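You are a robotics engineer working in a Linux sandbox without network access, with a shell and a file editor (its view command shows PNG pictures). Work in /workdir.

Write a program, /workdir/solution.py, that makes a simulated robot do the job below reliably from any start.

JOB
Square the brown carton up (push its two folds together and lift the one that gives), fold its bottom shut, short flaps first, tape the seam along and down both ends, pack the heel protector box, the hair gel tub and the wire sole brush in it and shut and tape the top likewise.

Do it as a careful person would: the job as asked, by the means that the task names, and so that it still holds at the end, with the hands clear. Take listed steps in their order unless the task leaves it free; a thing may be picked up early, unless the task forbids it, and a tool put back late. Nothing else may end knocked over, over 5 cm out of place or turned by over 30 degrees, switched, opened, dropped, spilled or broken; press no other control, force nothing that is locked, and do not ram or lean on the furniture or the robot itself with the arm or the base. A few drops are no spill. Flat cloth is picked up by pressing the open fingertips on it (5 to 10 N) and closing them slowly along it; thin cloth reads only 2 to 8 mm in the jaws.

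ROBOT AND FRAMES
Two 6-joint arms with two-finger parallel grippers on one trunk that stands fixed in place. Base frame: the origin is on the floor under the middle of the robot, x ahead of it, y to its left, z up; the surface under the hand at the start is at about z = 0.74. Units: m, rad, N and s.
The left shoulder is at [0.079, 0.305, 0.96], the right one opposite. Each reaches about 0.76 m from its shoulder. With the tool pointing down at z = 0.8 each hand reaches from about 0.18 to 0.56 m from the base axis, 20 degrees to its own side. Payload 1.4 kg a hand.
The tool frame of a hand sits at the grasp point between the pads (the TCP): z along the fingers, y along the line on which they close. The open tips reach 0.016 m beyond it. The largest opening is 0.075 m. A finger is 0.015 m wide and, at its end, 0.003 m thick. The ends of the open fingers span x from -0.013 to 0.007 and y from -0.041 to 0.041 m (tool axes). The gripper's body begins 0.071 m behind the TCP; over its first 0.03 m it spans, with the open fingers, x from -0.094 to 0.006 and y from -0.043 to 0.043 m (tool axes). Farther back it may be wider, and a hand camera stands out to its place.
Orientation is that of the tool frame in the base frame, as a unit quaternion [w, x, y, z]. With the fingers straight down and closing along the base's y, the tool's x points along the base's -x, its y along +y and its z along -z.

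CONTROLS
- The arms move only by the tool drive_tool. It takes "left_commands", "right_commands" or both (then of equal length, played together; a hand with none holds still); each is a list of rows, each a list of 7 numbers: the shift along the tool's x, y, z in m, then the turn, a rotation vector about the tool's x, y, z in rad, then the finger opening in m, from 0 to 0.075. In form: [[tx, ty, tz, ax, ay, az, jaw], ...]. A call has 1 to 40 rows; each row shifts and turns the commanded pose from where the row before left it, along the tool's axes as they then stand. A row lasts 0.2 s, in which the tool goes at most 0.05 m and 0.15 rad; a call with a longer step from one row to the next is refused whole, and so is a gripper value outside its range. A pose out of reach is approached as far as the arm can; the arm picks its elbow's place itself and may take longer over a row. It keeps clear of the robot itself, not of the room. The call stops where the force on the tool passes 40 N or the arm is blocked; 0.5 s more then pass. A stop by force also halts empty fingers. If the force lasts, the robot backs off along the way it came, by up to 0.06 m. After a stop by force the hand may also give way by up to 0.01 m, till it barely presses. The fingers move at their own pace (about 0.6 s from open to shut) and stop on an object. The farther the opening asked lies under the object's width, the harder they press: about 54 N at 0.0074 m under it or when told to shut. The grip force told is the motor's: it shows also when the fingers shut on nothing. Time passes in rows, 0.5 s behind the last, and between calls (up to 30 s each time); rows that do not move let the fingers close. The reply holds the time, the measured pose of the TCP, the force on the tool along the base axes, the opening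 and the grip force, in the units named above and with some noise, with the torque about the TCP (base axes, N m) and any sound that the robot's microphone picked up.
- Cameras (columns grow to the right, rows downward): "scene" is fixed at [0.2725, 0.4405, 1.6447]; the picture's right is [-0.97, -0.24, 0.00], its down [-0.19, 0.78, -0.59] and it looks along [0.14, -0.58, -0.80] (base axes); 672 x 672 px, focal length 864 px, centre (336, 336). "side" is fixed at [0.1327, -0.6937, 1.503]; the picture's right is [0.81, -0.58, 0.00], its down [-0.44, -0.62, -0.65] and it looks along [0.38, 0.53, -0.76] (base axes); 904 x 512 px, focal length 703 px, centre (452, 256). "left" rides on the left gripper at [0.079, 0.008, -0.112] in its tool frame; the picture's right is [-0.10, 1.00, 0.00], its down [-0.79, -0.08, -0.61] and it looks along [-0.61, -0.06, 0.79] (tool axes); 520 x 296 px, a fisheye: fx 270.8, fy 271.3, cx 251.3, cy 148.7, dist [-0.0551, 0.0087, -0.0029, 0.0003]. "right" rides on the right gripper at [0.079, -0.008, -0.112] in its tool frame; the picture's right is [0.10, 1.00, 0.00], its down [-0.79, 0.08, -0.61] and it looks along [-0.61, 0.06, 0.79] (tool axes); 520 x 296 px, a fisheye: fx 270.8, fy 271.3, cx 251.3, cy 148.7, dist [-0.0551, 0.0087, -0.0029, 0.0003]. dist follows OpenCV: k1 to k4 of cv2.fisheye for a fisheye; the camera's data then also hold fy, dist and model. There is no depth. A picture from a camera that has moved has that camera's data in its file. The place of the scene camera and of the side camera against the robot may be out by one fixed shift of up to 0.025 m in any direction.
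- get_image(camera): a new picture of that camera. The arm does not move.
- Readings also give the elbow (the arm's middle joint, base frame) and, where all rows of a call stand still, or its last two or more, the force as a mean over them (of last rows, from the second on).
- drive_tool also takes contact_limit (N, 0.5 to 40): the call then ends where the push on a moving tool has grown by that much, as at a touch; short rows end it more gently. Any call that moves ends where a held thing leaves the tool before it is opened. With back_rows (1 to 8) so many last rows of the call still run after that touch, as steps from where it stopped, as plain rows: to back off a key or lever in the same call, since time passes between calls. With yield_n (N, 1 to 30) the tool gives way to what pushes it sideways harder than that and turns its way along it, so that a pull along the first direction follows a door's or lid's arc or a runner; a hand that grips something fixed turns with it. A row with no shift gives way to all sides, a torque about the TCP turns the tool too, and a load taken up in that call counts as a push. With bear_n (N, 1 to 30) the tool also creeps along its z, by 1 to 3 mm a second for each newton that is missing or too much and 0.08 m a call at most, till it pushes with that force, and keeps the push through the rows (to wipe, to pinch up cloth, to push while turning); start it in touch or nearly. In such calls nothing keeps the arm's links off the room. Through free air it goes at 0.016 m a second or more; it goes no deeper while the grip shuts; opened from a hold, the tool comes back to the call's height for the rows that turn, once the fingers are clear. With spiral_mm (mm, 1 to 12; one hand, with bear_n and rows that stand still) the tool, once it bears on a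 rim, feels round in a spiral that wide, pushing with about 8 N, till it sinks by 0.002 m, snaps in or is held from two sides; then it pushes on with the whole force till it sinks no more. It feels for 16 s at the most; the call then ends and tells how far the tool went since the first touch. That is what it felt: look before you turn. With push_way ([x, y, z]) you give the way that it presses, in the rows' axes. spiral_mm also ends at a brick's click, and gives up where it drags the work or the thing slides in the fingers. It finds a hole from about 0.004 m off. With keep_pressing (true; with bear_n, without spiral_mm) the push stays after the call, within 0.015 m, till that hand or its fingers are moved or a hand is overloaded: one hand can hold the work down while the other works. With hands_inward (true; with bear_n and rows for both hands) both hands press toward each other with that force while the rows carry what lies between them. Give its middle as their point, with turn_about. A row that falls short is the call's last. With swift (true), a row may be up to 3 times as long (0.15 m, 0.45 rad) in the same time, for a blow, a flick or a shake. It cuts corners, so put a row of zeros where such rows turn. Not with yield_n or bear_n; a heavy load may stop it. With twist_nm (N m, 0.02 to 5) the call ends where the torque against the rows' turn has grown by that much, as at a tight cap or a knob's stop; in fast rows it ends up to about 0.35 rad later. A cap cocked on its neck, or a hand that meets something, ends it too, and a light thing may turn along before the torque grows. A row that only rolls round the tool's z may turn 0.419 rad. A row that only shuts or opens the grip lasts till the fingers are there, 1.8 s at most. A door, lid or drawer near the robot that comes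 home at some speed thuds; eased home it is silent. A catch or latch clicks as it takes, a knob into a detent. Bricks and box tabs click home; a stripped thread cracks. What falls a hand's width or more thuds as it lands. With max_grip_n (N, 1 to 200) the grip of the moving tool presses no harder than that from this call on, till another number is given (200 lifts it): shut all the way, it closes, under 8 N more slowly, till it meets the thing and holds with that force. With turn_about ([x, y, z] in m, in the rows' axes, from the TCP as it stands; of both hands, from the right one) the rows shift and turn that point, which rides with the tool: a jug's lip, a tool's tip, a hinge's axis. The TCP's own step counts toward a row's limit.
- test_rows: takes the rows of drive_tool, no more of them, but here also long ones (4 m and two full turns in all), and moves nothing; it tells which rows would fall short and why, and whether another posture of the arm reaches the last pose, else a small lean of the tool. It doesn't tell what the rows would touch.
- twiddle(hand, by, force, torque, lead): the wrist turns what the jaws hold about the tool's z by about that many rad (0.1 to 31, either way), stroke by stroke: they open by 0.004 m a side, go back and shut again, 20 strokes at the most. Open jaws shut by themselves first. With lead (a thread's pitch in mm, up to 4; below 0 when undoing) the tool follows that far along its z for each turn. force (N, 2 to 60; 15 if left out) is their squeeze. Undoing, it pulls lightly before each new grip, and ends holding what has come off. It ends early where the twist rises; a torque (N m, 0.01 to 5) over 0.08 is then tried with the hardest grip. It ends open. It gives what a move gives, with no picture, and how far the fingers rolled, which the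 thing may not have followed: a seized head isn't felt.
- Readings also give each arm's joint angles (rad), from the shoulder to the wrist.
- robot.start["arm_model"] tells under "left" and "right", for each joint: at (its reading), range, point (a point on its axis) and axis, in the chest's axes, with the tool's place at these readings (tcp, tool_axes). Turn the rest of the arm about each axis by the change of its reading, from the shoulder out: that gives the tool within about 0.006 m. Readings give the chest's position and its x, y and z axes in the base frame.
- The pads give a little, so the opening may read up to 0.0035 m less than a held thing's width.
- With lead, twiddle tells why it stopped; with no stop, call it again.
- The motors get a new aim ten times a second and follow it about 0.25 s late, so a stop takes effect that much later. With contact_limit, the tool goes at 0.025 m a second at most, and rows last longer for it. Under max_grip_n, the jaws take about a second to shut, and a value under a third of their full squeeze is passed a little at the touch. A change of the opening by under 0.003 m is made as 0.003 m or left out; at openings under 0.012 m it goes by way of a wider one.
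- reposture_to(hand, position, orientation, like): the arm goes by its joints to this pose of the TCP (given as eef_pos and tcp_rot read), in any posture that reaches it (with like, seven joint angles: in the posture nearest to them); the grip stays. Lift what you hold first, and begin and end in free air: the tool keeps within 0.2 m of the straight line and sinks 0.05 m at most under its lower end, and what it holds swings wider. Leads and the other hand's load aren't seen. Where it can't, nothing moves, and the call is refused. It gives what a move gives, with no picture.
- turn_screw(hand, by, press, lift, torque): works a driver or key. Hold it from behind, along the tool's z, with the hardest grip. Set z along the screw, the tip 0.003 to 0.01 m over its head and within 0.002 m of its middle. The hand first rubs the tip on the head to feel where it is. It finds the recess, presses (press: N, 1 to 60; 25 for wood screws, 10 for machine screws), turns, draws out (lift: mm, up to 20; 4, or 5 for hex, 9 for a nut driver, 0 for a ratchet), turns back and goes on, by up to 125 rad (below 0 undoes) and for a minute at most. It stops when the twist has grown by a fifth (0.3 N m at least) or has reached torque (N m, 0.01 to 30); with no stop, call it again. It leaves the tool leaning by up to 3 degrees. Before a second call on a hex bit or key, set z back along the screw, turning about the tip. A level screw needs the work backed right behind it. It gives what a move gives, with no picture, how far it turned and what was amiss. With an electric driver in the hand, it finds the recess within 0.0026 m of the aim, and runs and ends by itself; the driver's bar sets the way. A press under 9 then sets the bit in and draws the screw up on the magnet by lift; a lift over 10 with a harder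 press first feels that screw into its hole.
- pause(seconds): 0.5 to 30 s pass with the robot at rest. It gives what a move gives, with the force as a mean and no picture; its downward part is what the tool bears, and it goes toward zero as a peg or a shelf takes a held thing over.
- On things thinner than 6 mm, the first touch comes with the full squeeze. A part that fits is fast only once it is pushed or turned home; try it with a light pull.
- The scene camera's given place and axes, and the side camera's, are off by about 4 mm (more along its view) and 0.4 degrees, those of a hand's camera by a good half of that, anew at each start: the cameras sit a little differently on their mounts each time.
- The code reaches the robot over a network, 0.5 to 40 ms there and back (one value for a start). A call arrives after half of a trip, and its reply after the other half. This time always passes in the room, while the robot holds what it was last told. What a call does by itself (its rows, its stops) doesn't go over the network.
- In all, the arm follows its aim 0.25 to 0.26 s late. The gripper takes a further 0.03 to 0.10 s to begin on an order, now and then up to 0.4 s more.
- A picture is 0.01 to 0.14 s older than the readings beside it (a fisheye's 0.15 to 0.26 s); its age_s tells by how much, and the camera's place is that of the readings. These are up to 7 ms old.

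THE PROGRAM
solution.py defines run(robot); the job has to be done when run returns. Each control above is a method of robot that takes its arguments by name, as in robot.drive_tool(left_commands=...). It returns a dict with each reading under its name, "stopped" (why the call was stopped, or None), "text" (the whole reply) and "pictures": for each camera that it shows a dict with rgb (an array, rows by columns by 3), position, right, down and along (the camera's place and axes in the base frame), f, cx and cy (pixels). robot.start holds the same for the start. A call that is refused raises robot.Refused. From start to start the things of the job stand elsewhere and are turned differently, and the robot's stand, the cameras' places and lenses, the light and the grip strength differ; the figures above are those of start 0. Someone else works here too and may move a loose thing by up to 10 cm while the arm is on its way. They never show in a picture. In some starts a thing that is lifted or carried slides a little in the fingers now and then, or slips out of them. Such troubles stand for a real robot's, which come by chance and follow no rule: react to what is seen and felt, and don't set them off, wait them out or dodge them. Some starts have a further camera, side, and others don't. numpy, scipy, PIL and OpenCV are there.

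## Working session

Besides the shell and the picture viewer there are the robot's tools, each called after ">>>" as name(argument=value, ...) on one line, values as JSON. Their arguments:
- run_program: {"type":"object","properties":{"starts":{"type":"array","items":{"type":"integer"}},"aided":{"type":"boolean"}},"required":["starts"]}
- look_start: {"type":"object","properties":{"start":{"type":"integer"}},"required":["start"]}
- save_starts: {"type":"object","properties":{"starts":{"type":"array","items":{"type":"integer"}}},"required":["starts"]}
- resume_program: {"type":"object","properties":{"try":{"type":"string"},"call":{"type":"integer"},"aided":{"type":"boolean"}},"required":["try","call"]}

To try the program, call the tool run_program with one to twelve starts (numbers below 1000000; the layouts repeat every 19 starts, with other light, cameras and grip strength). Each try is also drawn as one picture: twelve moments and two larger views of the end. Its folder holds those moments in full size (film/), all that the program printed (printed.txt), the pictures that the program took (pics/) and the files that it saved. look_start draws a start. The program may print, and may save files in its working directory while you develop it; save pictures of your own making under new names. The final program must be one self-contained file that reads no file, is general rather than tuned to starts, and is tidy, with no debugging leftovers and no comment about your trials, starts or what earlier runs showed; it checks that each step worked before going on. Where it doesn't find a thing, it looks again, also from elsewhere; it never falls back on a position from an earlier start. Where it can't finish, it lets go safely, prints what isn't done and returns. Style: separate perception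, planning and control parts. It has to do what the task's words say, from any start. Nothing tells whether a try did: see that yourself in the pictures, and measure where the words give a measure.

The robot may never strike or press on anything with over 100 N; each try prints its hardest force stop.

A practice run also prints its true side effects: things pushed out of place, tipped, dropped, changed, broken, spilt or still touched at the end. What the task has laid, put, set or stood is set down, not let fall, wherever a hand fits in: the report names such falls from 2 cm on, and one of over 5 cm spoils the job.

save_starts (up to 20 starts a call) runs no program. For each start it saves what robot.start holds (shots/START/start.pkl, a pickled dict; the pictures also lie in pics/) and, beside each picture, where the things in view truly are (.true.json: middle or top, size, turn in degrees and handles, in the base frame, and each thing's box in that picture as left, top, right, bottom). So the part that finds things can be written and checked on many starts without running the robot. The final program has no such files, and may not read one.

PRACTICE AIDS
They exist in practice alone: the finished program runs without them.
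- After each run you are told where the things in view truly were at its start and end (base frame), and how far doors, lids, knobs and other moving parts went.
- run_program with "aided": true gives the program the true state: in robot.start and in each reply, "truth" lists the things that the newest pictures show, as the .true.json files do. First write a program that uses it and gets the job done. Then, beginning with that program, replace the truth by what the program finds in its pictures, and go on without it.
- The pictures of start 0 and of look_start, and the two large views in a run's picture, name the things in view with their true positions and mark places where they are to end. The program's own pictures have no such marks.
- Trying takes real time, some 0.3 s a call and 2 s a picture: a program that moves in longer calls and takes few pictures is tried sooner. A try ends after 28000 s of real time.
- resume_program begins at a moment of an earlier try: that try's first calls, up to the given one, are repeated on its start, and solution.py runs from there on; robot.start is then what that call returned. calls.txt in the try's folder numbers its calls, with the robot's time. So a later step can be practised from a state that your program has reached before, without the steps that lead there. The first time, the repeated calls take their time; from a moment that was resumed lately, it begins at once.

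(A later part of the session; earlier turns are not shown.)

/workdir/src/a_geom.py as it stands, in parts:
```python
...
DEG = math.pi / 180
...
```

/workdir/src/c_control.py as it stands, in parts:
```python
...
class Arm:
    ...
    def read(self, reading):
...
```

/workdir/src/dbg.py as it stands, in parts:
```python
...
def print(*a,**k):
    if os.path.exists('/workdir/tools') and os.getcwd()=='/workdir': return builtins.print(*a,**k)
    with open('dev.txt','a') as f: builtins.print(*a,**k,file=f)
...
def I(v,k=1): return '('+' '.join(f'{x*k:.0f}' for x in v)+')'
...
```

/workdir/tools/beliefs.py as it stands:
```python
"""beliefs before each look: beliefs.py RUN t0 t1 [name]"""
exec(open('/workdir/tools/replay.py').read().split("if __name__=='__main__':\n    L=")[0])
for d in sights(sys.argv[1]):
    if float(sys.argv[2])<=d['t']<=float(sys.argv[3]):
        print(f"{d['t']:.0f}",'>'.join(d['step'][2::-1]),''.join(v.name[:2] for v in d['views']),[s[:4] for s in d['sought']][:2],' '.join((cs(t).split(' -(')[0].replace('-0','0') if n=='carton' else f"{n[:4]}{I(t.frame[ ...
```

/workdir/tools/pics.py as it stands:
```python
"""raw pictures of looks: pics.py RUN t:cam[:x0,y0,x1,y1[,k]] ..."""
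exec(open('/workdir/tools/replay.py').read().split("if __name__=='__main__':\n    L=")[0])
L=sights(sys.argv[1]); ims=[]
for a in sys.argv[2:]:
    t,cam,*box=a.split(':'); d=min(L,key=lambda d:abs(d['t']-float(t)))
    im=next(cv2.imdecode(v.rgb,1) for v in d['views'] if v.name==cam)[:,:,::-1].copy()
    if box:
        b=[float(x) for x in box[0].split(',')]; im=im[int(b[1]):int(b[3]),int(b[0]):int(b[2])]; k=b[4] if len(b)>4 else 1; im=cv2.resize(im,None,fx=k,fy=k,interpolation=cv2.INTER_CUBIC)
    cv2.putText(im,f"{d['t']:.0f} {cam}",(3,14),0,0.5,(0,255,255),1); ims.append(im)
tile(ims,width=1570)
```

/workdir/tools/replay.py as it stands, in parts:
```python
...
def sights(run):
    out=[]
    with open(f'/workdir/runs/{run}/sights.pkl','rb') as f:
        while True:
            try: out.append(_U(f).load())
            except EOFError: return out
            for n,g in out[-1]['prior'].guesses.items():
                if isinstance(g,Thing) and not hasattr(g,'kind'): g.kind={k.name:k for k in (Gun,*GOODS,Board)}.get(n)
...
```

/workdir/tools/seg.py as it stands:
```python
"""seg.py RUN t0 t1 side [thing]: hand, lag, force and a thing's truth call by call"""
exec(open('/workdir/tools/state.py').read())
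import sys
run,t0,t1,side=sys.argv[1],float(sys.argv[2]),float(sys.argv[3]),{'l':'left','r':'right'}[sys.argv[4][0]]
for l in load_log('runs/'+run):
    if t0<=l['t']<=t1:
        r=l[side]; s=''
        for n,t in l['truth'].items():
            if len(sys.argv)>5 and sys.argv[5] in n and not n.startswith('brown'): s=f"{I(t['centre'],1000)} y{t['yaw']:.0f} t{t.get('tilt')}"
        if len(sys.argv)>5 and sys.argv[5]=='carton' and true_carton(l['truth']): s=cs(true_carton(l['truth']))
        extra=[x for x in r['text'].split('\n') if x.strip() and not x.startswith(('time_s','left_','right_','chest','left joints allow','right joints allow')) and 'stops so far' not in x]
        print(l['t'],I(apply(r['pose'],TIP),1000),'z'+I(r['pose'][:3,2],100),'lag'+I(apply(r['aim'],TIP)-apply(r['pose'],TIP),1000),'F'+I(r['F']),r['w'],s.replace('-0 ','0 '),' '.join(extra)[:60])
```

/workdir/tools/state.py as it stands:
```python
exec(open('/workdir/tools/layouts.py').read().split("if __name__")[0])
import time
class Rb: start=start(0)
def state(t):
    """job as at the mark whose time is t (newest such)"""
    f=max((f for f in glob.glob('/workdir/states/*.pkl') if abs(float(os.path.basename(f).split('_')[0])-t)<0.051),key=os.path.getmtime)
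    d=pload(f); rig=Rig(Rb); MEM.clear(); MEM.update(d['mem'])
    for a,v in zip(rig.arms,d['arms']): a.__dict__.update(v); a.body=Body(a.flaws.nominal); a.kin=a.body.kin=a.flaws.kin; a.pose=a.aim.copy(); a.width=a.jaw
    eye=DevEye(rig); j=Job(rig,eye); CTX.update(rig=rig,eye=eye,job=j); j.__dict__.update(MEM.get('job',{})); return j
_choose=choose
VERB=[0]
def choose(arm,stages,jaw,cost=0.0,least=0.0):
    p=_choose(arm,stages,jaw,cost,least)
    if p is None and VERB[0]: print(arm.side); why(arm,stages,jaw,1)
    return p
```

```bash
cd /workdir; grep -n "^def \|^[A-Z_]* = " src/b9_plans.py | cut -c1-140; sed -n '/^def plan_brace/,/^def plan_roll/p' src/b9_plans.py;  sed -n '/^def plan_rake/,/^def /p' src/b9_plans.py
```

```text
7:def spread_turns():
17:TURNS = spread_turns()
18:TIP = vec(-0.003, 0, 0.016)  # the middle of the ends of the fingers
19:CAMERA = vec(0.079, 0, -0.112)
21:ALL = object()
24:def turns_about(y, slants=np.arange(-90, 91, 5) * DEG):
29:def touching(point, normal, turns, jaw=0.0):
42:def choose(arm, stages, jaw, cost=0.0, least=0.0):
60:def around(blocks, carton=None, touched=(), claim=None, floors=()):
68:def clearance(carton, blocks):
75:def passes(carton, frames, blocks):
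80:def each(choices, turns):
86:def facing(target, heading, slant, distance, askance):
93:def plan_withdrawal(arm, space):
100:def plan_lookout(arm, target, blocks, claim, wall=None):
116:SQUEEZES = np.array([(2, 8), (3, 16), (5, 20), (9, 20), (14, 20), (20, 18), (28, 16), (38, 14), (50, 11), (65, 9), (80, 8),
118:SQUARING_PLACE = vec(0.435, -0.195, -99 * DEG)  # x, y and yaw
119:OVERBEND = np.array([105, 115, 125, 135, 141]) * DEG
122:def amiss(frame, goal):
128:def slides_toward(sheet, goal):
137:def plan_slide(left, right, sheet, goal, blocks):
163:def plan_squeeze(left, right, sheet, blocks, gauge, least=0.0):
205:def squaring_place(left, right, sheet, blocks):
215:def pinches(offsets, span):
226:def at_flap(carton, side, poses, blocks, claim, push=0.0):
232:def closing_in(carton, side, pinch, bend):
239:def plan_carry(arm, carton, goal, blocks, claim):
261:def pushing_frame(carton, side):
268:def pushed(carton, side, aside, distance):
276:def pushes_toward(carton, goal):
285:def plan_nudge(arm, carton, side, aside, distance, blocks, claim):
297:def plan_clasp(left, right, carton, goal, blocks):
332:SHORTS_IN = {LEFT: 90 * DEG, RIGHT: 90 * DEG}
333:BRACING = 42 * DEG  # from this angle on a short flap keeps the sleeve square
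334:CREASE_JAW = 0.064
337:def plan_roll(arm, carton, side, blocks):
359:def plan_brace(left, right, carton, goal, blocks, slant):
392:def plan_crease(arm, carton, side, blocks, early, late, least=-0.012):
419:def plan_roomy_brace(left, right, carton, goal, blocks):
429:def plan_tuck(arm, carton, blocks, early, late):
452:CLAMPING = [(0.075, OPEN), (0.035, OPEN), (0.025, 0.058), (0.014, 0.038), (0.005, 0.027), (-0.002, 0.027)]  # height, opening
455:def plan_clamp(arm, carton, blocks):
474:STICKING = [(_END + 0.03, 0, 0, 0, 0), (_END, 0, 0, 0, 0), *((_END - 0.005, z, 0, -5, 0) for z in (0, 0.016))]
475:UP_AND_ON = [*((_END - 0.005, z, 0, -5, 0) for z in (0.032, 0.044)), (_END - 0.005, _TOP - 0.005, 0, -2, 0),
477:ALONG = [(x, _TOP, tilt, 0, 8) for x, tilt in ((-0.015, 22), (-0.04, 33), (-0.06, 44), (-0.08, 55))]
478:OVER = [(-0.097, _TOP, 58, 0, 5), (-0.115, _TOP - 0.002, 60, 0, 1), (-_END - 0.01, 0.04, 62, 0, 0), (-_END - 0.006, 0.024, 62, 0, 0)]
479:DOWN = [(-_END, z, 62, 5, 0) for z in (0.024, 0.014, 0.005)]
480:CUTTING = [(-_END, 0.005, tilt, 2, 0) for tilt in (52, 44, 36, 28, 20)]
483:def plan_taping(carton, hold, moments):
493:def can_tape(arm, carton, hold):
498:def plan_steady(arm, carton, blocks, claim, least):
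510:SHUTTING_PLACES = vec(0.44, -0.21, -56 * DEG), vec(0.47, -0.22, -55 * DEG)  # x, y and yaw for the bottom and for the top
513:def can_shut(left, right, carton, blocks):
525:def shutting_place(left, right, sealed, blocks, tried):
543:TABLE_EDGE = 0.33  # nearer to the robot than this there may be no table
546:def taking(grips, space):
551:def plan_transfer(arm, grips, start, goal, space, jaw, cost=0.0):
556:def plan_righting(arm, frame, goal, space):
579:def hanging_hold(tool, hold):
585:def good_grips(point, tilts, leans=(0,)):
591:def plan_stow(arm, carton, good):
606:def fetching_grips(good):
613:def leeway(arm, stages):
618:def plan_fetch(arm, good, frame, space):
624:def free_places(good, frame, board, blocks):
637:def plan_relay(giver, taker, good, frame, board, blocks, carton):
659:def plan_rake(arm, good, frame, blocks, board, carton):
def plan_brace(left, right, carton, goal, blocks, slant):
    """Paths for two hands that pinch the short flaps, bring the standing sleeve to a place and shear it square.

    The right one then turns its flap part way in, where it keeps the sleeve square, and later lets it come back. It
    slants far to the near side, to leave room for the other one.
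    """
    halfway = carton.sheared(shifted(blend(carton.frame, goal, 0.5), Z * 0.003), carton.skew / 2)
    sheared, square = carton.sheared(shifted(goal, Z * 0.002), -7 * DEG), carton.sheared(goal, 0)
    if not passes(carton, [halfway.frame, goal], blocks):
        return None

    def stages(side, pinch, bend, then, claims):
        angle = carton.flaps[1][side] + bend
        moments = [(halfway, angle, 0, 0), (sheared, angle, 0, 0), (square, angle, 0, 2), *((square, *moment) for moment in then)]
        moments = [(carton, poses, 0) for poses in closing_in(carton, side, pinch, bend)] + [
            (state, state.flap(side, 1, angle) @ shifted(pinch, Z * back), push) for state, angle, back, push in moments]
        return [at_flap(state, side, poses, blocks, claim, push) for (state, poses, push), claim in zip(moments, claims)]

    first = carton.flaps[1][RIGHT]
    then = [(a, 0, 2) for a in np.linspace(first, max(first, BRACING), 4)[1:]] + [(15 * DEG, *rest) for rest in ((0, 4), (0, 0), (0.05, 0))]
    choices = stages(RIGHT, pinches([0.025 * np.sign(carton.flap(RIGHT, 1)[:3, 0] @ carton.frame[:3, 1])], Carton.WIDTH)[1], 0, then, [None] * 12)
    brace = choose(right, choices, 0.02, 10 * np.abs(choices[5].poses[:, :3, 2] @ goal[:3, 1] - slant))
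    if brace is None:
        return None
    claims, (along, pinch) = [right.claim([stage], 0.004) for stage in brace[:9] + brace[8:9]], pinches((-0.02, 0, 0.02), Carton.WIDTH)
    for angle in (-24 * DEG, -32 * DEG):
        then = [(angle, 0, 2)] * 3 + [(angle, 0.04, 0)]
        hold = choose(left, stages(LEFT, pinch, angle - carton.flaps[1][LEFT], then, claims), PINCH_JAW, 5 * np.abs(along) + np.abs(pinch[:, 0, 2]))
        if hold:
            return {left: hold, right: brace}
    return None


def plan_crease(arm, carton, side, blocks, early, late, least=-0.012):
    """A path for open fingers that fold a short flap in and then pinch it against its wall, so that it stays down.

    One finger leads the flap and the other ends up outside the wall. The claims of the other arm are given for the time
    till the flap is level and for the time after.
    """
    wall, f = carton.wall(side), carton.frame[:3, 1]
    out = wall[:3, 1]
    turns = np.array([rot(out * pitch) @ rot(np.cross(Z, out) * lean) @ axes(-Z, out * sign) for sign in (1, -1)
                      for pitch in np.arange(-50, 51, 5) * DEG for lean in np.arange(5, 26, 5) * DEG])
    aside, turns = each(np.arange(-0.02, 0.031, 0.01), turns)
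    inward = -turns[:, :, 1] * np.sign(turns[:, :, 1] @ out)[:, None]

    def stage(angle, point, finger, claim):
        state = carton.folded({side: angle})
        poses = pose(point + np.outer(aside, f) - inward * finger - turns @ TIP, turns)
        return Stage(poses, around(blocks, state, [(side, 1)], claim))

    angles = np.linspace(min(carton.flaps[1][side], 90 * DEG), 90 * DEG, 6)
    stages = [stage(a, apply(carton.flap(side, 1, a), (0, Carton.CARD + off, 0.05)), CREASE_JAW / 2 + 0.004, early)
              for a, off in zip([angles[0], *angles], [0.016] + [0] * 6)]
    for angle, depth in ((110, 0.025), (130, 0.046), (130, -0.08)):
        stages.append(stage(angle * DEG, apply(wall, (0, -0.011, Carton.HINGE[0] - depth)), 0.0, late))
    stages.insert(0, Stage(shifted(stages[0].poses, Z * 0.03 + out * 0.01), stages[0].space))
    return choose(arm, stages, CREASE_JAW, 10 * np.abs(aside) + 2 * np.abs(inward[:, 2] - 0.25), least)


def plan_roomy_brace(left, right, carton, goal, blocks):
    """Paths for bracing the sleeve at a place that leave the left hand room to crease its flap."""
    braced = carton.sheared(goal, 0).folded({LEFT: -8 * DEG, RIGHT: BRACING})
    for least, slant in ((0.002, 0.8), (0.002, 0.87), (-0.005, 0.8), (-0.005, 0.87)):
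        brace = plan_brace(left, right, carton, goal, blocks, slant)
        if brace and plan_crease(left, braced, LEFT, blocks, *(right.claim([stage], 0.004) for stage in brace[right][8:10]), least):
            return brace
    return None


def plan_tuck(arm, carton, blocks, early, late):
    """A path for a fingertip that folds the right flap in and keeps it down while the near flap is turned over it.

    The claims of the other arm are given for the time before and the time after the short flap is down.
    """
    aside, turns = each((0.015, 0.025), TURNS[TURNS[:, 2, 2] < -0.6])

    def stage(angle, off, near, claim):
        state = carton.folded({RIGHT: angle, NEAR: near})
        flap = state.flap(RIGHT, 1)
        share = np.clip(angle / (80 * DEG), 0, 1)
        point = apply(flap, (0, Carton.CARD + off, 0.047)) + np.outer(share * aside, carton.frame[:3, 1])
        return Stage(touching(point, flap[:3, 1], turns), around(blocks, state, [(RIGHT, 1)], claim))

    angles = np.linspace(min(carton.flaps[1][RIGHT], 80 * DEG), 102 * DEG, 7)
    stages = [stage(a, off, 0, early) for a, off in zip([angles[0], *angles], [0.018] + [0] * 7)]
    stages += [stage(angles[-1], 0, near * DEG, late) for near in (45, 80)]
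    stages.append(Stage(shifted(stages[-1].poses, Z * 0.08), stages[-1].space))
    stages.insert(0, Stage(shifted(stages[0].poses, Z * 0.03 + carton.frame[:3, 0] * 0.01), stages[0].space))
    facing = -turns[:, :, 2] @ carton.flap(RIGHT, 1, angles[0])[:3, 1]
    return choose(arm, stages, SHUT, np.where(facing > 0.05, 1 + turns[:, 2, 2], np.inf), -0.002)


CLAMPING = [(0.075, OPEN), (0.035, OPEN), (0.025, 0.058), (0.014, 0.038), (0.005, 0.027), (-0.002, 0.027)]  # height, opening


def plan_clamp(arm, carton, blocks):
    """A path for open fingers that come down on both long flaps and draw together as these shut."""
    u, f = carton.frame[:3, 0], carton.frame[:3, 1]
    turns = turns_about(f)
    shut = around(blocks, carton.folded(dict.fromkeys(range(4), 90 * DEG)), ALL)
    seam = apply(carton.frame, (-0.06, 0, Carton.HINGE[1] + Carton.CARD))
    stages = [Stage(touching(seam + Z * height, Z, turns), shut) for height, _ in CLAMPING]
    stages.append(Stage(stages[-1].poses, shut, -Z * 14))
    path = choose(arm, stages, 0.06, 2 * np.abs(turns[:, :, 2] @ u - 0.65))
    return path and path[:-1]


# =============================================================================
# Planning: taping
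# =============================================================================

_END, _TOP = Carton.LENGTH / 2 + Carton.CARD + Gun.RADIUS, Carton.HINGE[1] + Carton.CARD + Gun.RADIUS
# The roller's x and z on the carton, the gun's tilt in degrees, and its push along x and downward.
# The tape tears where it spans more than about 0.05 m without being pressed on.
STICKING = [(_END + 0.03, 0, 0, 0, 0), (_END, 0, 0, 0, 0), *((_END - 0.005, z, 0, -5, 0) for z in (0, 0.016))]
UP_AND_ON = [*((_END - 0.005, z, 0, -5, 0) for z in (0.032, 0.044)), (_END - 0.005, _TOP - 0.005, 0, -2, 0),
             (0.082, _TOP + 0.001, 7, 0, 0), (0.076, _TOP, 9, 0, 6), *((x, _TOP, 12, 0, 8) for x in (0.065, 0.04, 0.01))]
ALONG = [(x, _TOP, tilt, 0, 8) for x, tilt in ((-0.015, 22), (-0.04, 33), (-0.06, 44), (-0.08, 55))]
OVER = [(-0.097, _TOP, 58, 0, 5), (-0.115, _TOP - 0.002, 60, 0, 1), (-_END - 0.01, 0.04, 62, 0, 0), (-_END - 0.006, 0.024, 62, 0, 0)]
DOWN = [(-_END, z, 62, 5, 0) for z in (0.024, 0.014, 0.005)]
CUTTING = [(-_END, 0.005, tilt, 2, 0) for tilt in (52, 44, 36, 28, 20)]


def plan_taping(carton, hold, moments):
    """The path of the hand for some moments of the taping; hold is the gun's frame in the hand's."""
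    u = carton.frame[:3, 0]
    path = []
    for x, z, tilt, along, down in moments:
        turn = rot(np.cross(u, Z) * tilt * DEG) @ np.column_stack([-Z, u, np.cross(u, Z)])
        path.append((pose(apply(carton.frame, (x, 0, z)) - turn @ Gun.ROLLER, turn) @ inverse(hold), u * along - Z * down))
    return path


def can_tape(arm, carton, hold):
    """Whether the hand reaches all of the way."""
    return min(arm.margin(*stage) for stage in plan_taping(carton, hold, STICKING + UP_AND_ON + ALONG + OVER + DOWN + CUTTING[:-1])) > 0.03


def plan_steady(arm, carton, blocks, claim, least):
    """A path for a fingertip that reaches in from the left and presses the shut carton on the table, beside the tape."""
    turns, space = TURNS[(TURNS[:, 1, 2] < -0.6) & (TURNS[:, 2, 2] < -0.1)], around(blocks, carton, ALL, claim)

    def plan(x, y):
        spot = apply(carton.frame, (x, y, Carton.HINGE[1] + Carton.CARD))
        stages = [Stage(touching(spot + Z * h, Z, turns), space, -Z * push) for h, push in ((0.03, 0), (0, 0), (0, 13))]
        return choose(arm, stages, SHUT, 1.5 * (1 + turns[:, 2, 2]), least)

    return next(filter(None, (plan(x, y) for x, y in ((-0.02, 0.035), (-0.05, 0.035), (-0.06, 0.048), (-0.08, 0.04)))), None)


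SHUTTING_PLACES = vec(0.44, -0.21, -56 * DEG), vec(0.47, -0.22, -55 * DEG)  # x, y and yaw for the bottom and for the top


def can_shut(left, right, carton, blocks):
    """Whether the hands can do all that has to be done at the open end of the carton where it stands."""
    creased = carton.folded({LEFT: 85 * DEG})
    if not (can_tape(right, carton, inverse(Gun.TAPING[0])) and plan_clamp(left, carton, blocks)
            and plan_roll(left, creased.folded({NEAR: SPRUNG}), FAR, blocks)):
        return False
    roll = plan_roll(left, creased, NEAR, blocks)
    return bool(roll and plan_tuck(right, creased, blocks, left.claim(roll[2:3], 0.004), left.claim(roll[3:], 0.016))
                and all(plan_stow(right, carton, good) for good in GOODS if carton.taped)
                and plan_roomy_brace(left, right, carton, carton.frame, blocks))


def shutting_place(left, right, sealed, blocks, tried):
    """The place nearest to the best one, apart from those tried, where the carton can be shut once so many of its ends are sealed."""
    carton, best = Carton(np.eye(4)), SHUTTING_PLACES[sealed]
    carton = carton.with_tape().flipped() if sealed else carton

    def away(place, others):
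        return min((np.linalg.norm((place - other) * (1, 1, 0.2)) for other in others), default=1.0)

    places = [best + (x, y, yaw * DEG) for x in (0, 0.015, -0.015, 0.03) for y in (0, -0.02, 0.02) for yaw in (0, 5, -5)]
    places = sorted(places, key=lambda place: (away(place, tried) < 0.022, away(place, [best])))
    return next((place for place in places if can_shut(left, right, carton.standing(*place), blocks)), places[0])


# =============================================================================
# Planning: taking things and setting them down
# =============================================================================

STOWING_TILT, RAKING_JAW = 12, 0.028
TABLE_EDGE = 0.33  # nearer to the robot than this there may be no table


def taking(grips, space):
    """The stages in which a thing is taken at one of the tool poses and lifted."""
    return [Stage(T, space) for T in (grips @ pose(-Z * 0.07), grips, shifted(grips, Z * 0.04))]


def plan_transfer(arm, grips, start, goal, space, jaw, cost=0.0):
    """The stages of taking a thing by one of the grips, followed by those of the same grip at the goal."""
    return choose(arm, taking(start @ grips, space) + taking(goal @ grips, space), jaw, cost, 0.002)


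def plan_righting(arm, frame, goal, space):
    """A path that raises the flipped gun by its handle till it hangs, followed by four stages that would do so at a goal.

    Over the goal the hand holds it aslant, so that its nose glides forward as it is lowered and it comes to lie on its plate.
    """
    leans = np.arange(-18, 19, 6) * DEG
    pitch, low, high, pull = (a.reshape(-1, 1) for a in np.meshgrid(np.arange(-30, 31, 10) * DEG, leans, leans, np.arange(7) * 0.03))

    def swing(grip, heading, top, rise):
        out = unit((grip[:3, 3] - arm.kin.base) * (1, 1, 0))
        stages = [Stage(pose(apply(grip, (ahead, 0, height)) - out * pull * share, grip[:3, :3] @ rot(X * (low + (high - low) * share))
                             @ rot(-Y * (pitch + (top * DEG - pitch) * share)) @ hand(heading)), space)
                  for ahead, height, share in [(0, 0.07, 0), (0, 0, 0), *rise]]
        return choose(arm, stages, OPEN, (np.abs(pitch) + 6 * np.abs(low) + 3 * np.abs(high) + 6 * pull)[:, 0], -0.002)

    for heading, top in ((heading, top) for top in (0, 15, -15, 30) for heading in (0, math.pi)):
        up = swing(frame @ pose(FlippedGun.heavy_at + Z * 0.003), heading, top, [(0, 0.04, 0), (0.02, 0.15, 0.3), (0.08, 0.22, 0.7), (0.14, 0.27, 1)])
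        down = up and swing(goal @ pose(FlippedGun.heavy_at * (1, -1, 1)), math.pi - heading, 32 - top, [(0, 0.19, 0.9), (0, 0.24, 1)])
        if down:
            return up + down
    return None


def hanging_hold(tool, hold):
    """The gun's frame in the hand's once it hangs from a tool pose; hold is the frame in which it was taken, flipped."""
    across = -tool[:3, 1] * np.sign(hold[1, 1])
    return inverse(tool) @ pose(tool[:3, 3], axes(np.cross(-Z, across), across)) @ pose(-FlippedGun.heavy_at * (1, -1, 1))


def good_grips(point, tilts, leans=(0,)):
    """Grips across a good at a point, with the hand's camera toward its +x and raised by the tilts (degrees)."""
    turns = np.array([rot(X * lean * DEG) @ hand(math.pi) @ rot(Y * tilt * DEG) for tilt in tilts for lean in leans])
    return pose(point - turns @ TIP, turns)


def plan_stow(arm, carton, good):
    """A path that lowers a good to its slot in the carton.

    The hand only just fits between the short flaps: tilted, with its camera over the one that is nearer to the slot.
    """
    yaws, end = np.arange(-8, 9, 2) * DEG, np.sign(good.slot[0])
    floor = Carton.CARD - Carton.HINGE[1] + good.grip[2]
    space = around([], carton, [(side, -1) for side in range(4)])
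    entering = [((0.05 * end, y, floor + height), lean * DEG) for y, height, lean in ((0.004, 0.19, 16), (0.008, 0.135, 10), (0.005, 0.09, 4))]
    moments = entering + [((*good.slot, floor + height), good.lean) for height in (0.07, 0.045, 0.03, 0.018, 0.008, 0)]
    stages = [Stage(carton.frame @ pose(place, rot(X * lean) @ rot(np.outer(yaws + math.pi * (end < 0), Z)))
                    @ good_grips(np.zeros(3), [STOWING_TILT]), space) for place, lean in moments]
    return choose(arm, stages, good.size[1], 8 * np.abs(yaws), -0.02)


def fetching_grips(good):
    """The grips by which a good can be stowed, and what speaks against each."""
    grips = good_grips(good.grip, STOWING_TILT + np.array([-6, 0, 6]), (-6, 0, 6))
    cost = 5 * np.abs(grips[:, 2, 0] - math.sin(STOWING_TILT * DEG)) + 5 * np.abs(grips[:, 2, 1])
    return (good.alike[:, None] @ grips).reshape(-1, 4, 4), np.tile(cost, len(good.alike))


def leeway(arm, stages):
    """How far (rad) the arm stays from its limits, and from so straight an elbow that it would follow its aim badly."""
    return np.min([np.minimum(arm.kin.margin(s.poses), arm.kin.joints(s.poses)[..., 2] - 0.72) for s in stages], 0)


def plan_fetch(arm, good, frame, space):
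    grips, cost = fetching_grips(good)
    stages = taking(frame @ grips, space)
    return choose(arm, stages, good.jaw, np.where(leeway(arm, stages) > 0.05, cost, np.inf), 0.002)


def free_places(good, frame, board, blocks):
    """Where a good may be set down, on the board or beside it, the nearest to a frame first."""
    spots = [frame[:2, 3], *((x, y) for x in np.arange(0.27, 0.56, 0.02) for y in np.arange(-0.5, 0.2, 0.02))]
    places = np.array([pose((*spot, TABLE), rot(Z * yaw)) for spot in sorted(spots, key=partial(math.dist, frame[:2, 3]))
                       for yaw in np.arange(0, 180, 20) * DEG])
    outline = np.array([(x, y, 0.004, 0) for x in (-0.5, -0.25, 0, 0.25, 0.5) for y in (-0.5, 0.5)]) * (*good.size[:2], 1, 1)
    on_board = (np.abs(placed(inverse(board.frame) @ places, outline)[..., :2]) < board.half[:2] - 0.003).all((1, 2))
    places[on_board, 2, 3] += 2 * board.half[2]
    clear = [Obstacles(these).distances(placed(places, outline)).min((1, 2)) for these in (blocks, [board])]
    edge = min(TABLE_EDGE, board.frame[0, 3] - np.abs(board.frame[0, :3]) @ board.half) if board.frame[2, 3] > 0.5 else TABLE_EDGE
    return places[(clear[0] > 0.022) & (on_board | (clear[1] > 0.012) & (places[:, 0, 3] > edge + 0.035))]


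def plan_relay(giver, taker, good, frame, board, blocks, carton):
    """A transfer by which one hand puts a good down where the other can take it for stowing."""
    places = free_places(good, frame, board, [*blocks, *carton.panels().values()])
    places = np.concatenate([places, places @ pose(R=rot(Z * math.pi))], 1).reshape(-1, 4, 4)
    space = around(blocks, carton, floors=[board])
    grips, cost = fetching_grips(good)
    poses = places[:, None] @ grips[cost < 0.01][::max(1, len(good.alike) // 2)]
    margin = leeway(taker, taking(poses, space))
    able = margin > 0.15
    margin[able] *= space.room(taker.body, taker.held(good.jaw), taker.kin.joints(poses[able])) > 0.004
    best = np.flatnonzero(margin.max(1) > 0.15)[:900:3]
    places = places[best]
    price = 3 * np.linalg.norm(places[:, :3, 3] - frame[:3, 3], axis=1) - 3 * np.minimum(margin[best].max(1), 0.4)
    grips = good_grips(good.grip * Z, range(-40, 41, 10), np.linspace(-good.most_lean, good.most_lean, 5))
    grips = (good.alike[::max(1, len(good.alike) // 8), None] @ grips).reshape(-1, 4, 4)
    grips = grips[leeway(giver, taking(frame @ grips, space)) > -0.1]
    which, grips = each(range(len(places)), grips)
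    which = which.astype(int)
    cost = 2 + 2 * grips[:, 2, 2] + 3 * np.abs(grips[:, 2, 1]) + price[which] - 3 * np.minimum(leeway(giver, taking(frame @ grips, space)), 0)
    return plan_transfer(giver, grips, frame, places[which], space, good.jaw, cost) if len(which) else None


def plan_rake(arm, good, frame, blocks, board, carton):
    """A path for slightly open fingers that hook behind a good which lies too far off, and draw it nearer.

    A long good is hooked toward the end that leads, so that it swings into line with the arm.
    """
    lower = [board] if frame[2, 3] < TABLE + board.half[2] else []
    hull = Thing(good, frame).hull()
    outline = placed(frame, [(x * good.size[0], y * good.size[1], 0.006, 0) for x in (-0.5, 0, 0.5) for y in (-0.5, 0.5)])
    free, beside = around(blocks, carton, floors=[board]), around([*blocks, *hull], carton, floors=[board])
    for aside in (0, 20, -20, 40, -40, 60, -60):
        way = rot(Z * aside * DEG) @ unit((arm.kin.base - frame[:3, 3]) * (1, 1, 0))
        swept = outline + np.outer(np.arange(1, 5) * 0.02, (*way, 0))[:, None]
        if Obstacles([*blocks, *lower, *carton.panels().values()]).distances(swept).min() < 0.004:
            continue
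        lead = math.copysign(good.size[0] - good.size[1], way @ frame[:3, 0]) / 4
        behind, turns = each(np.arange(0.03, 0.11, 0.008)[:, None], turns_about(np.cross(Z, way)))
        hook = apply(frame, (lead, 0, good.grip[2] / 2))
        stages = [Stage(touching(hook - way * behind + Z * height, Z, turns), beside) for height in (0.06, 0)]
        stages += [Stage(touching(hook + way * (far - behind / 2) + Z * height, Z, turns), free) for far, height in ((0.06, 0), (0.05, 0.06))]
        path = choose(arm, stages, RAKING_JAW, np.where(leeway(arm, stages) > 0, 10 * behind[:, 0] + turns[:, 2, 2], np.inf), 0.004)
        if path:
            return path
    return None
def plan_rake(arm, good, frame, blocks, board, carton):
    """A path for slightly open fingers that hook behind a good which lies too far off, and draw it nearer.

    A long good is hooked toward the end that leads, so that it swings into line with the arm.
    """
    lower = [board] if frame[2, 3] < TABLE + board.half[2] else []
    hull = Thing(good, frame).hull()
    outline = placed(frame, [(x * good.size[0], y * good.size[1], 0.006, 0) for x in (-0.5, 0, 0.5) for y in (-0.5, 0.5)])
    free, beside = around(blocks, carton, floors=[board]), around([*blocks, *hull], carton, floors=[board])
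    for aside in (0, 20, -20, 40, -40, 60, -60):
        way = rot(Z * aside * DEG) @ unit((arm.kin.base - frame[:3, 3]) * (1, 1, 0))
        swept = outline + np.outer(np.arange(1, 5) * 0.02, (*way, 0))[:, None]
        if Obstacles([*blocks, *lower, *carton.panels().values()]).distances(swept).min() < 0.004:
            continue
        lead = math.copysign(good.size[0] - good.size[1], way @ frame[:3, 0]) / 4
        behind, turns = each(np.arange(0.03, 0.11, 0.008)[:, None], turns_about(np.cross(Z, way)))
        hook = apply(frame, (lead, 0, good.grip[2] / 2))
        stages = [Stage(touching(hook - way * behind + Z * height, Z, turns), beside) for height in (0.06, 0)]
        stages += [Stage(touching(hook + way * (far - behind / 2) + Z * height, Z, turns), free) for far, height in ((0.06, 0), (0.05, 0.06))]
        path = choose(arm, stages, RAKING_JAW, np.where(leeway(arm, stages) > 0, 10 * behind[:, 0] + turns[:, 2, 2], np.inf), 0.004)
        if path:
            return path
    return None
```

```bash
cd /workdir; python3 tools/seg.py 119_start127 730 766 r | cut -c1-150 | head -24; grep "release\|held" runs/119_start127/dev.txt | tail -6; python3 tools/pics.py 119_start127 724:right 734:right 734:left 748:right 748:left 748:side:200,50,720,450 794:right 866:left 876:right; cp tmp/a.png tmp/a1.png; echo; python3 tools/seg.py 119_start124 0 2000 r | grep -c .
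```

```text
730.8 (521 -317 908) z(63 41 -65) lag(-2 -3 -0) F(1 -0 0) 0.0297  
731.6 (521 -317 908) z(63 42 -65) lag(-2 -3 -0) F(-1 0 0) 0.0297  
732.3 (521 -317 908) z(63 42 -65) lag(-1 -3 -0) F(-1 0 -0) 0.0297  
733.0 (520 -318 908) z(63 42 -65) lag(-0 -1 -0) F(-3 1 -1) 0.0297  
736.7 (548 -300 875) z(63 42 -65) lag(3 1 -0) F(-3 0 0) 0.0297  
737.9 (550 -301 876) z(63 42 -65) lag(1 2 -1) F(-3 1 0) 0.0025  
738.6 (553 -293 876) z(62 44 -65) lag(3 2 2) F(-2 1 -1) 0.0025  
739.3 (557 -284 877) z(60 47 -65) lag(4 3 1) F(-5 -0 -3) 0.0025  
740.0 (558 -278 876) z(60 48 -65) lag(3 -3 2) F(2 -1 -1) 0.0025  
741.0 (558 -280 875) z(60 48 -65) lag(3 -2 1) F(-5 1 3) 0.0025  
741.7 (558 -280 875) z(60 47 -65) lag(3 -1 1) F(3 -0 4) 0.0025  
744.6 (556 -257 896) z(90 16 -40) lag(-12 -1 -29) F(-4 -11 16) 0.0193  
745.7 (557 -256 893) z(91 14 -40) lag(-12 -2 -26) F(-4 -6 13) 0.0191  
746.9 (557 -256 893) z(91 14 -40) lag(-12 -2 -26) F(-3 -4 11) 0.0191  
765.5 (556 -255 892) z(91 14 -40) lag(-12 -3 -26) F(-3 -4 12) 0.0191  
held ('(0 1 1)', '(0 -0 0)')
release (-25 -12 -20) (-6 -1 -6)
held ('(-4 -1 2)', '(2 2 -0)')
release (63 -18 -22) (0 1 -0)
held ('(-1 -1 2)', '(0 0 -0)')
release (36 42 -24) (-5 -2 -3)

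502
```

View /workdir/tmp/a1.png

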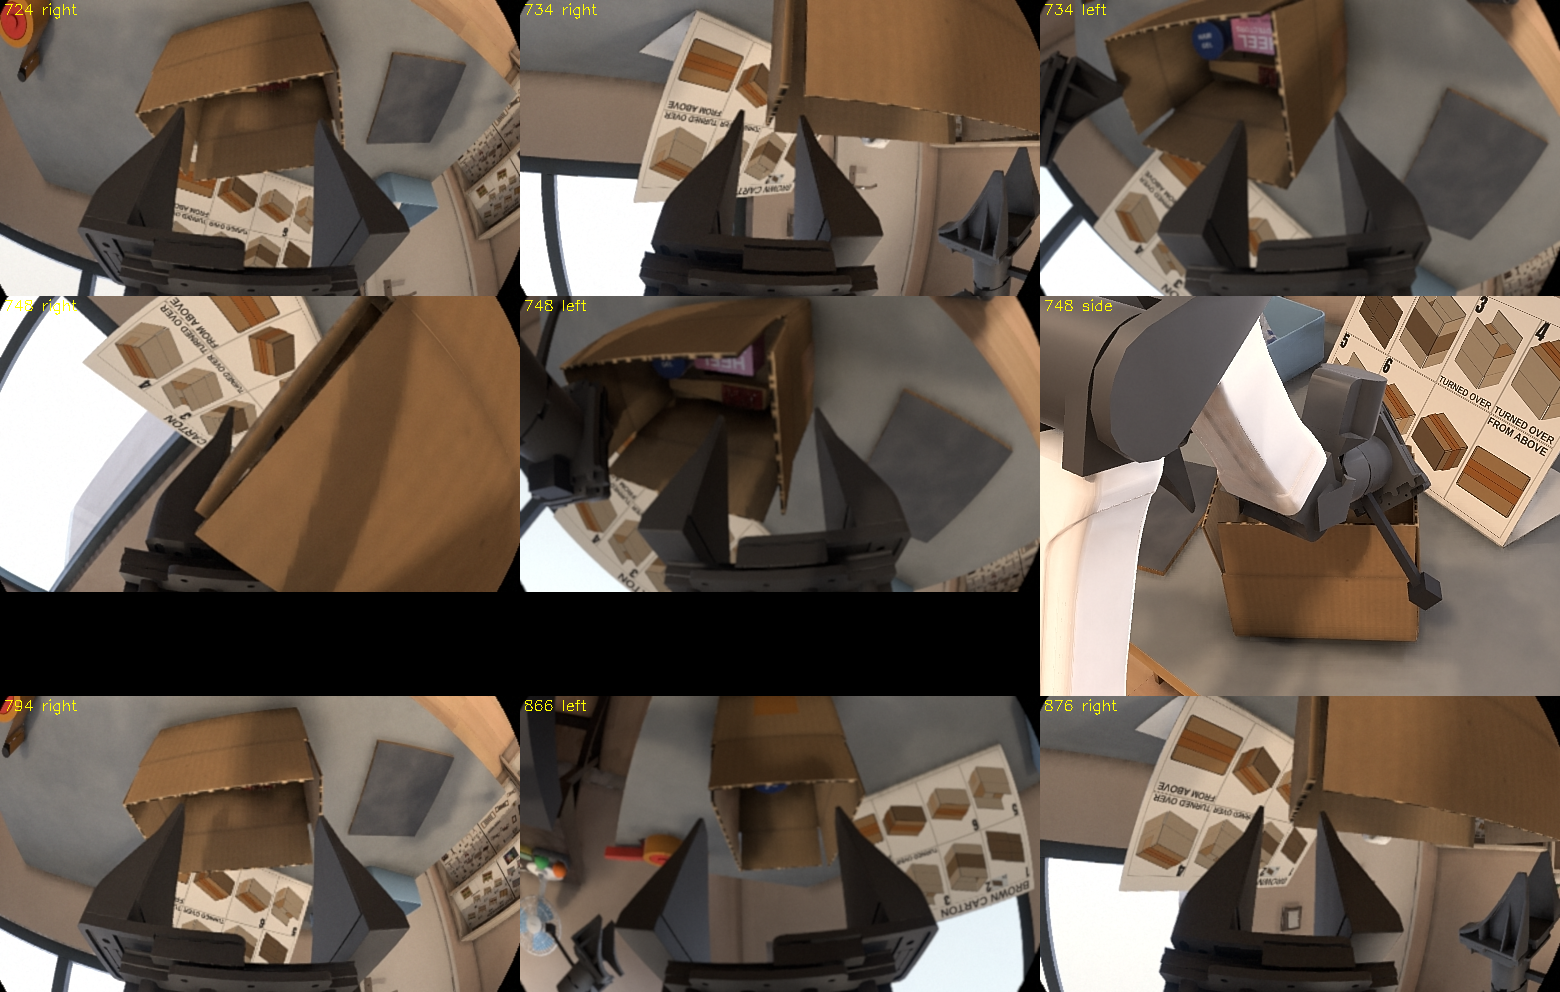

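```bash
cd /workdir; python3 tools/beliefs.py 119_start127 430 735 cart | cut -c1-150 | awk '{print}' | tail -32; cat > tmp/br.py <<'E'
exec(open('/workdir/tools/replay.py').read().split("if __name__=='__main__':\n    L=")[0])
for r in sys.argv[1:]:
    S=sights(r); out=[]
    for a,b in zip(S,S[1:]):
        if 'brace' in a['step'] and 'reach' in a['step'] and 'glance' in b['step']:
            out.append(f"t{a['t']:.0f} {I(b['prior'].guesses['carton'].flaps[1][[1,3]]/DEG,10)}")
    print(r,*out,flush=True)
E
python3 tmp/br.py $(ls runs | grep "^119_\|^118_"); sed -n '/^def pinches/,/^def plan_carry/p;/^def plan_roll/,/^def plan_brace/p' src/b9_plans.py; grep -n "SPRUNG\|PINCH_JAW" src/*.py | head -5; sed -n '/^def touching/,/^def clearance/p' src/b9_plans.py
```

```text
433 shut>tape_is_on>view scsileri [] c(437 -231 853) yaw-46 z(0 0 100) sk1 +(90 90 90 90)
444 tip_over>nudge>reach scsile [] c(437 -231 853) yaw-46 z(0 0 100) sk1 +(90 90 90 90)
452 find>search>view scsileri ['cart'] c(475 -209 854) yaw-70 z(1 -1 100) sk1 +(90 90 90 90)
467 turn_over>tip_over>reach scsileri [] c(476 -200 854) yaw-66 z(1 0 100) sk1 +(90 90 90 90)
494 find>search>view scsileri ['cart'] c(440 -220 809) yaw-100 z(98 -17 0) sk1 +(90 90 90 90)
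507 turn_over>tip_over>reach scsileri [] c(427 -141 853) yaw-77 z(0 -1 100) sk1 +(90 90 90 90)
528 find>search>view scsileri ['cart'] c(440 -220 809) yaw-100 z(98 -17 0) sk1 +(90 90 90 90)
540 turn_over>carry>reach scsile [] c(436 -222 809) yaw-98 z(-99 15 0) sk-1 +(1 -2 0 8)
560 find>search>view scsileri ['cart'] c(470 -220 792) yaw-55 z(0 0 100) sk-1 +(1 -2 0 8)
572 pack>take>reach scsiri [] c(474 -221 790) yaw-55 z(1 1 100) sk-1 +(-1 -2 0 7)
576 in_place>pack>take scsiri [] c(474 -221 791) yaw-55 z(1 1 100) sk-1 +(1 -2 0 7)
586 pack>stow>reach scsiri [] c(474 -221 791) yaw-55 z(1 1 100) sk-1 +(1 -2 0 6)
587 stow>bear>see_held scsileri [] c(474 -221 791) yaw-55 z(1 1 100) sk-1 +(1 -2 0 6)
606 find>search>view scsileri ['cart'] c(474 -221 791) yaw-55 z(1 1 100) sk-1 +(1 -2 0 6)
612 pack>take>reach scsiri [] c(466 -228 791) yaw-54 z(-1 0 100) sk-1 +(1 -5 1 5)
615 in_place>pack>take scsiri [] c(466 -228 791) yaw-54 z(0 0 100) sk-1 +(0 -5 0 4)
629 pack>stow>reach scsiri [] c(466 -228 791) yaw-54 z(0 0 100) sk-1 +(1 -5 0 5)
630 stow>bear>see_held scsileri [] c(466 -228 791) yaw-54 z(0 0 100) sk-1 +(1 -5 0 5)
650 find>search>view scsileri ['cart'] c(465 -229 791) yaw-54 z(-1 0 100) sk-1 +(1 -5 0 5)
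659 relay>take>reach scsile [] c(460 -235 791) yaw-57 z(-1 0 100) sk-1 +(1 -5 1 4)
662 pack>relay>take scsile [] c(460 -235 791) yaw-57 z(-1 0 100) sk-1 +(0 -5 1 5)
676 pack>relay>put scsile [] c(460 -235 791) yaw-57 z(-1 0 100) sk-1 +(0 -5 1 5)
686 pack>take>reach scsiri [] c(461 -235 791) yaw-57 z(-1 0 100) sk-1 +(0 -5 0 4)
689 in_place>pack>take scsiri [] c(460 -235 791) yaw-57 z(0 0 100) sk-1 +(1 -5 0 4)
701 pack>stow>reach scsiri [] c(461 -235 791) yaw-57 z(0 0 100) sk-1 +(1 -5 0 4)
703 stow>bear>see_held scsileri [] c(460 -235 791) yaw-57 z(0 0 100) sk-1 +(1 -5 0 4)
724 find>search>view scsileri ['cart'] c(460 -235 791) yaw-57 z(0 0 100) sk-1 +(1 -5 0 4)
734 crease_left_flap>brace>reach scsileri [] c(464 -232 791) yaw-59 z(1 1 100) sk-1 +(-2 -5 1 5)
118_start105 t230 (-62 1) t768 (-85 -1)
118_start107 t164 (-52 -11) t661 (-75 -3)
118_start109 t158 (-49 0)
118_start110 t162 (-63 4) t734 (-80 7)
118_start111 t157 (-63 -2) t1062 (-89 4)
118_start112 t162 (-54 0) t715 (-66 7)
118_start113 t160 (-62 8) t834 (-97 10)
118_start116 t162 (-59 -5) t791 (-75 2)
119_start117 t194 (-61 1) t693 (-84 -4)
119_start118 t323 (-59 13)
119_start119 t159 (-65 7) t676 (-89 -2)
119_start120 t169 (-55 -0) t819 (-74 -3)
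119_start121 t166 (-50 4) t719 (-50 1)
119_start122 t164 (-67 1)
119_start123 t186 (-44 -0) t717 (-68 3)
119_start124 t162 (-50 -3) t709 (-77 -4)
119_start125 t202 (-63 -4) t747 (-68 -6)
119_start126 t298 (-65 -2) t818 (-100 3)
119_start127 t162 (-62 1) t734 (-52 49) t803 (-43 43) t876 (-45 46) t947 (-53 53) t1010 (-49 51) t1074 (-46 49) t1136 (-47 58) t1212 (-40 51) t1277 (-47 67)
119_start128 t219 (-50 5) t946 (-66 -6)
def pinches(offsets, span):
    """Ways to pinch a flap over its free edge that leave room for the palm, in the flap's frame, and how far along the edge each is."""
    slants = np.arange(-75, 76, 5) * DEG
    inward = np.outer(np.sin(slants), X) - np.outer(np.cos(slants), Z)
    along, turns = each(offsets, np.concatenate([axes(inward, Y), axes(inward, -Y)]))
    poses = pose(np.outer(along, X) + vec(0, Carton.CARD / 2, 0.048), turns)
    palm = apply(poses, np.linspace((-0.094, 0, -0.071), (0.006, 0, -0.071), 11))
    clear = ((palm[..., 2] > Carton.FLAP + 0.008) | (np.abs(palm[..., 0]) > span / 2 + 0.005)).all(1)
    return along[clear], poses[clear]


def at_flap(carton, side, poses, blocks, claim, push=0.0):
    """A stage at which the fingers hold a flap, or are about to."""
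    solid = [panel for key, panel in carton.panels().items() if key != (side, 1)]
    return Stage(poses, around(blocks + solid, claim=claim), -Z * push)


def closing_in(carton, side, pinch, bend):
    """Tool poses on the way to a pinch that bends a flap: back from its edge, astride of that, and where the fingers shut."""
    bent = carton.flap(side, 1, carton.flaps[1][side] + bend)
    astride = bent @ pose(Y * 0.052 * math.sin(bend)) @ pinch
    return astride @ pose(-Z * 0.05), astride, bent @ pinch


def plan_carry(arm, carton, goal, blocks, claim):
def plan_roll(arm, carton, side, blocks):
    """A path for fingers that pinch a long flap at its left end, turn it in about its hinge and let it come back.

    They point nearly along the hinge, or the broad side of the hand would meet the opposite flap.
    """
    along = np.sign(carton.flap(side, 1)[:3, 0] @ carton.frame[:3, 0])
    slants = np.arange(65, 111, 2.5) * DEG
    inward = np.outer(np.sin(slants), X * along) - np.outer(np.cos(slants), Z)
    pinch = pose((-along * 0.083, Carton.CARD / 2, 0.044), np.concatenate([axes(inward, Y), axes(inward, -Y)]))
    back = pinch @ pose(-Z * 0.05)
    first = carton.flaps[1][side]
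    moments = [(first, back, 0), (first, pinch, 0), (min(first, 0), pinch, 5)]
    moments += [(a, pinch, 7) for a in np.linspace(0, 82 * DEG, 6)[1:]]
    moments += [(66 * DEG, pinch, 4), (42 * DEG, pinch, 0), (42 * DEG, back, 0)]
    stages = []
    for angle, grip, push in moments:
        state = carton.folded({**SHORTS_IN, side: angle})
        solid = [panel for key, panel in state.panels().items() if key not in ((side, 1), (side, 0), (LEFT, 1), (LEFT, 0))]
        stages.append(Stage(state.flap(side, 1) @ grip, around(blocks + solid), -Z * push))
    return choose(arm, stages, 0.01, 2 * np.tile(np.abs(slants - 85 * DEG), 2))


def plan_brace(left, right, carton, goal, blocks, slant):
src/b1_things.py:5:SPRUNG = 38 * DEG  # where a long flap rests once it has been folded
src/b1_things.py:86:        return self if 1 in self.taped else self.folded({side: min(self.flaps[1][side], SPRUNG) for side in (NEAR, FAR)})
src/b9_plans.py:20:OPEN, SHUT, PINCH_JAW = 0.075, 0.0, 0.05
src/b9_plans.py:255:        path = choose(arm, stages, PINCH_JAW, 6 * np.abs(along) + 0.5 * np.abs(pinch[:, 0, 2]), 0.002)
src/b9_plans.py:386:        hold = choose(left, stages(LEFT, pinch, angle - carton.flaps[1][LEFT], then, claims), PINCH_JAW, 5 * np.abs(along) + np.abs(pinch[:, 0, 2]))
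def touching(point, normal, turns, jaw=0.0):
    """Tool poses whose fingertips just touch a face over one of its points."""
    proud = np.abs(normal @ turns)[..., :2] @ vec(0.007, jaw / 2 + 0.003)
    return pose(point + proud[..., None] * normal - turns @ TIP, turns)


class Stage:
    """One moment of a move: the poses to choose from, the push to exert and what stands round the arm."""

    def __init__(self, poses, space, push=np.zeros(3)):
        self.poses, self.space, self.push = poses, space, push


def choose(arm, stages, jaw, cost=0.0, least=0.0):
    """The pick among the stages' poses that leaves most reach and room, as a path; None where there is none."""
    margin = np.min([arm.kin.margin(s.poses) for s in stages], 0)
    able = np.flatnonzero((margin > 0.05) & np.isfinite(cost))
    if not len(able):
        return None
    margin = np.min([arm.margin(s.poses[able], s.push) for s in stages], 0)
    score = np.where(margin > 0.05, 3 * np.minimum(margin, 0.3), -np.inf) - np.broadcast_to(cost, len(stages[0].poses))[able]
    order = np.argsort(-score)[:2000]
    able, score, held = able[order], score[order], arm.held(jaw)
    room = np.concatenate([np.min([s.space.room(arm.body, held, *arm.give(s.poses[batch], s.push)) for s in stages], 0)
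                           for batch in np.array_split(able, 1 + len(able) // 100)])
    score = np.where(room >= least, score + 75 * np.minimum(room, 0.02), -np.inf)
    best = int(score.argmax())
    arm.note = (round(float(margin[order][best]), 2), round(float(room[best]), 4), round(float(room.max()), 4))
    return [(s.poses[able[best]], s.push) for s in stages] if np.isfinite(score[best]) else None


def around(blocks, carton=None, touched=(), claim=None, floors=()):
    """The blocks, the trunk and the carton as obstacles; fingertips may touch the table, the floors and the panels named."""
    panels = carton.panels() if carton else {}
    touched = panels if touched is ALL else touched
    return Obstacles([*blocks, *TRUNK, *(b for k, b in panels.items() if k not in touched)], claim,
                     [TABLE_TOP, *floors, *(panels[k] for k in touched)])


def clearance(carton, blocks):
```

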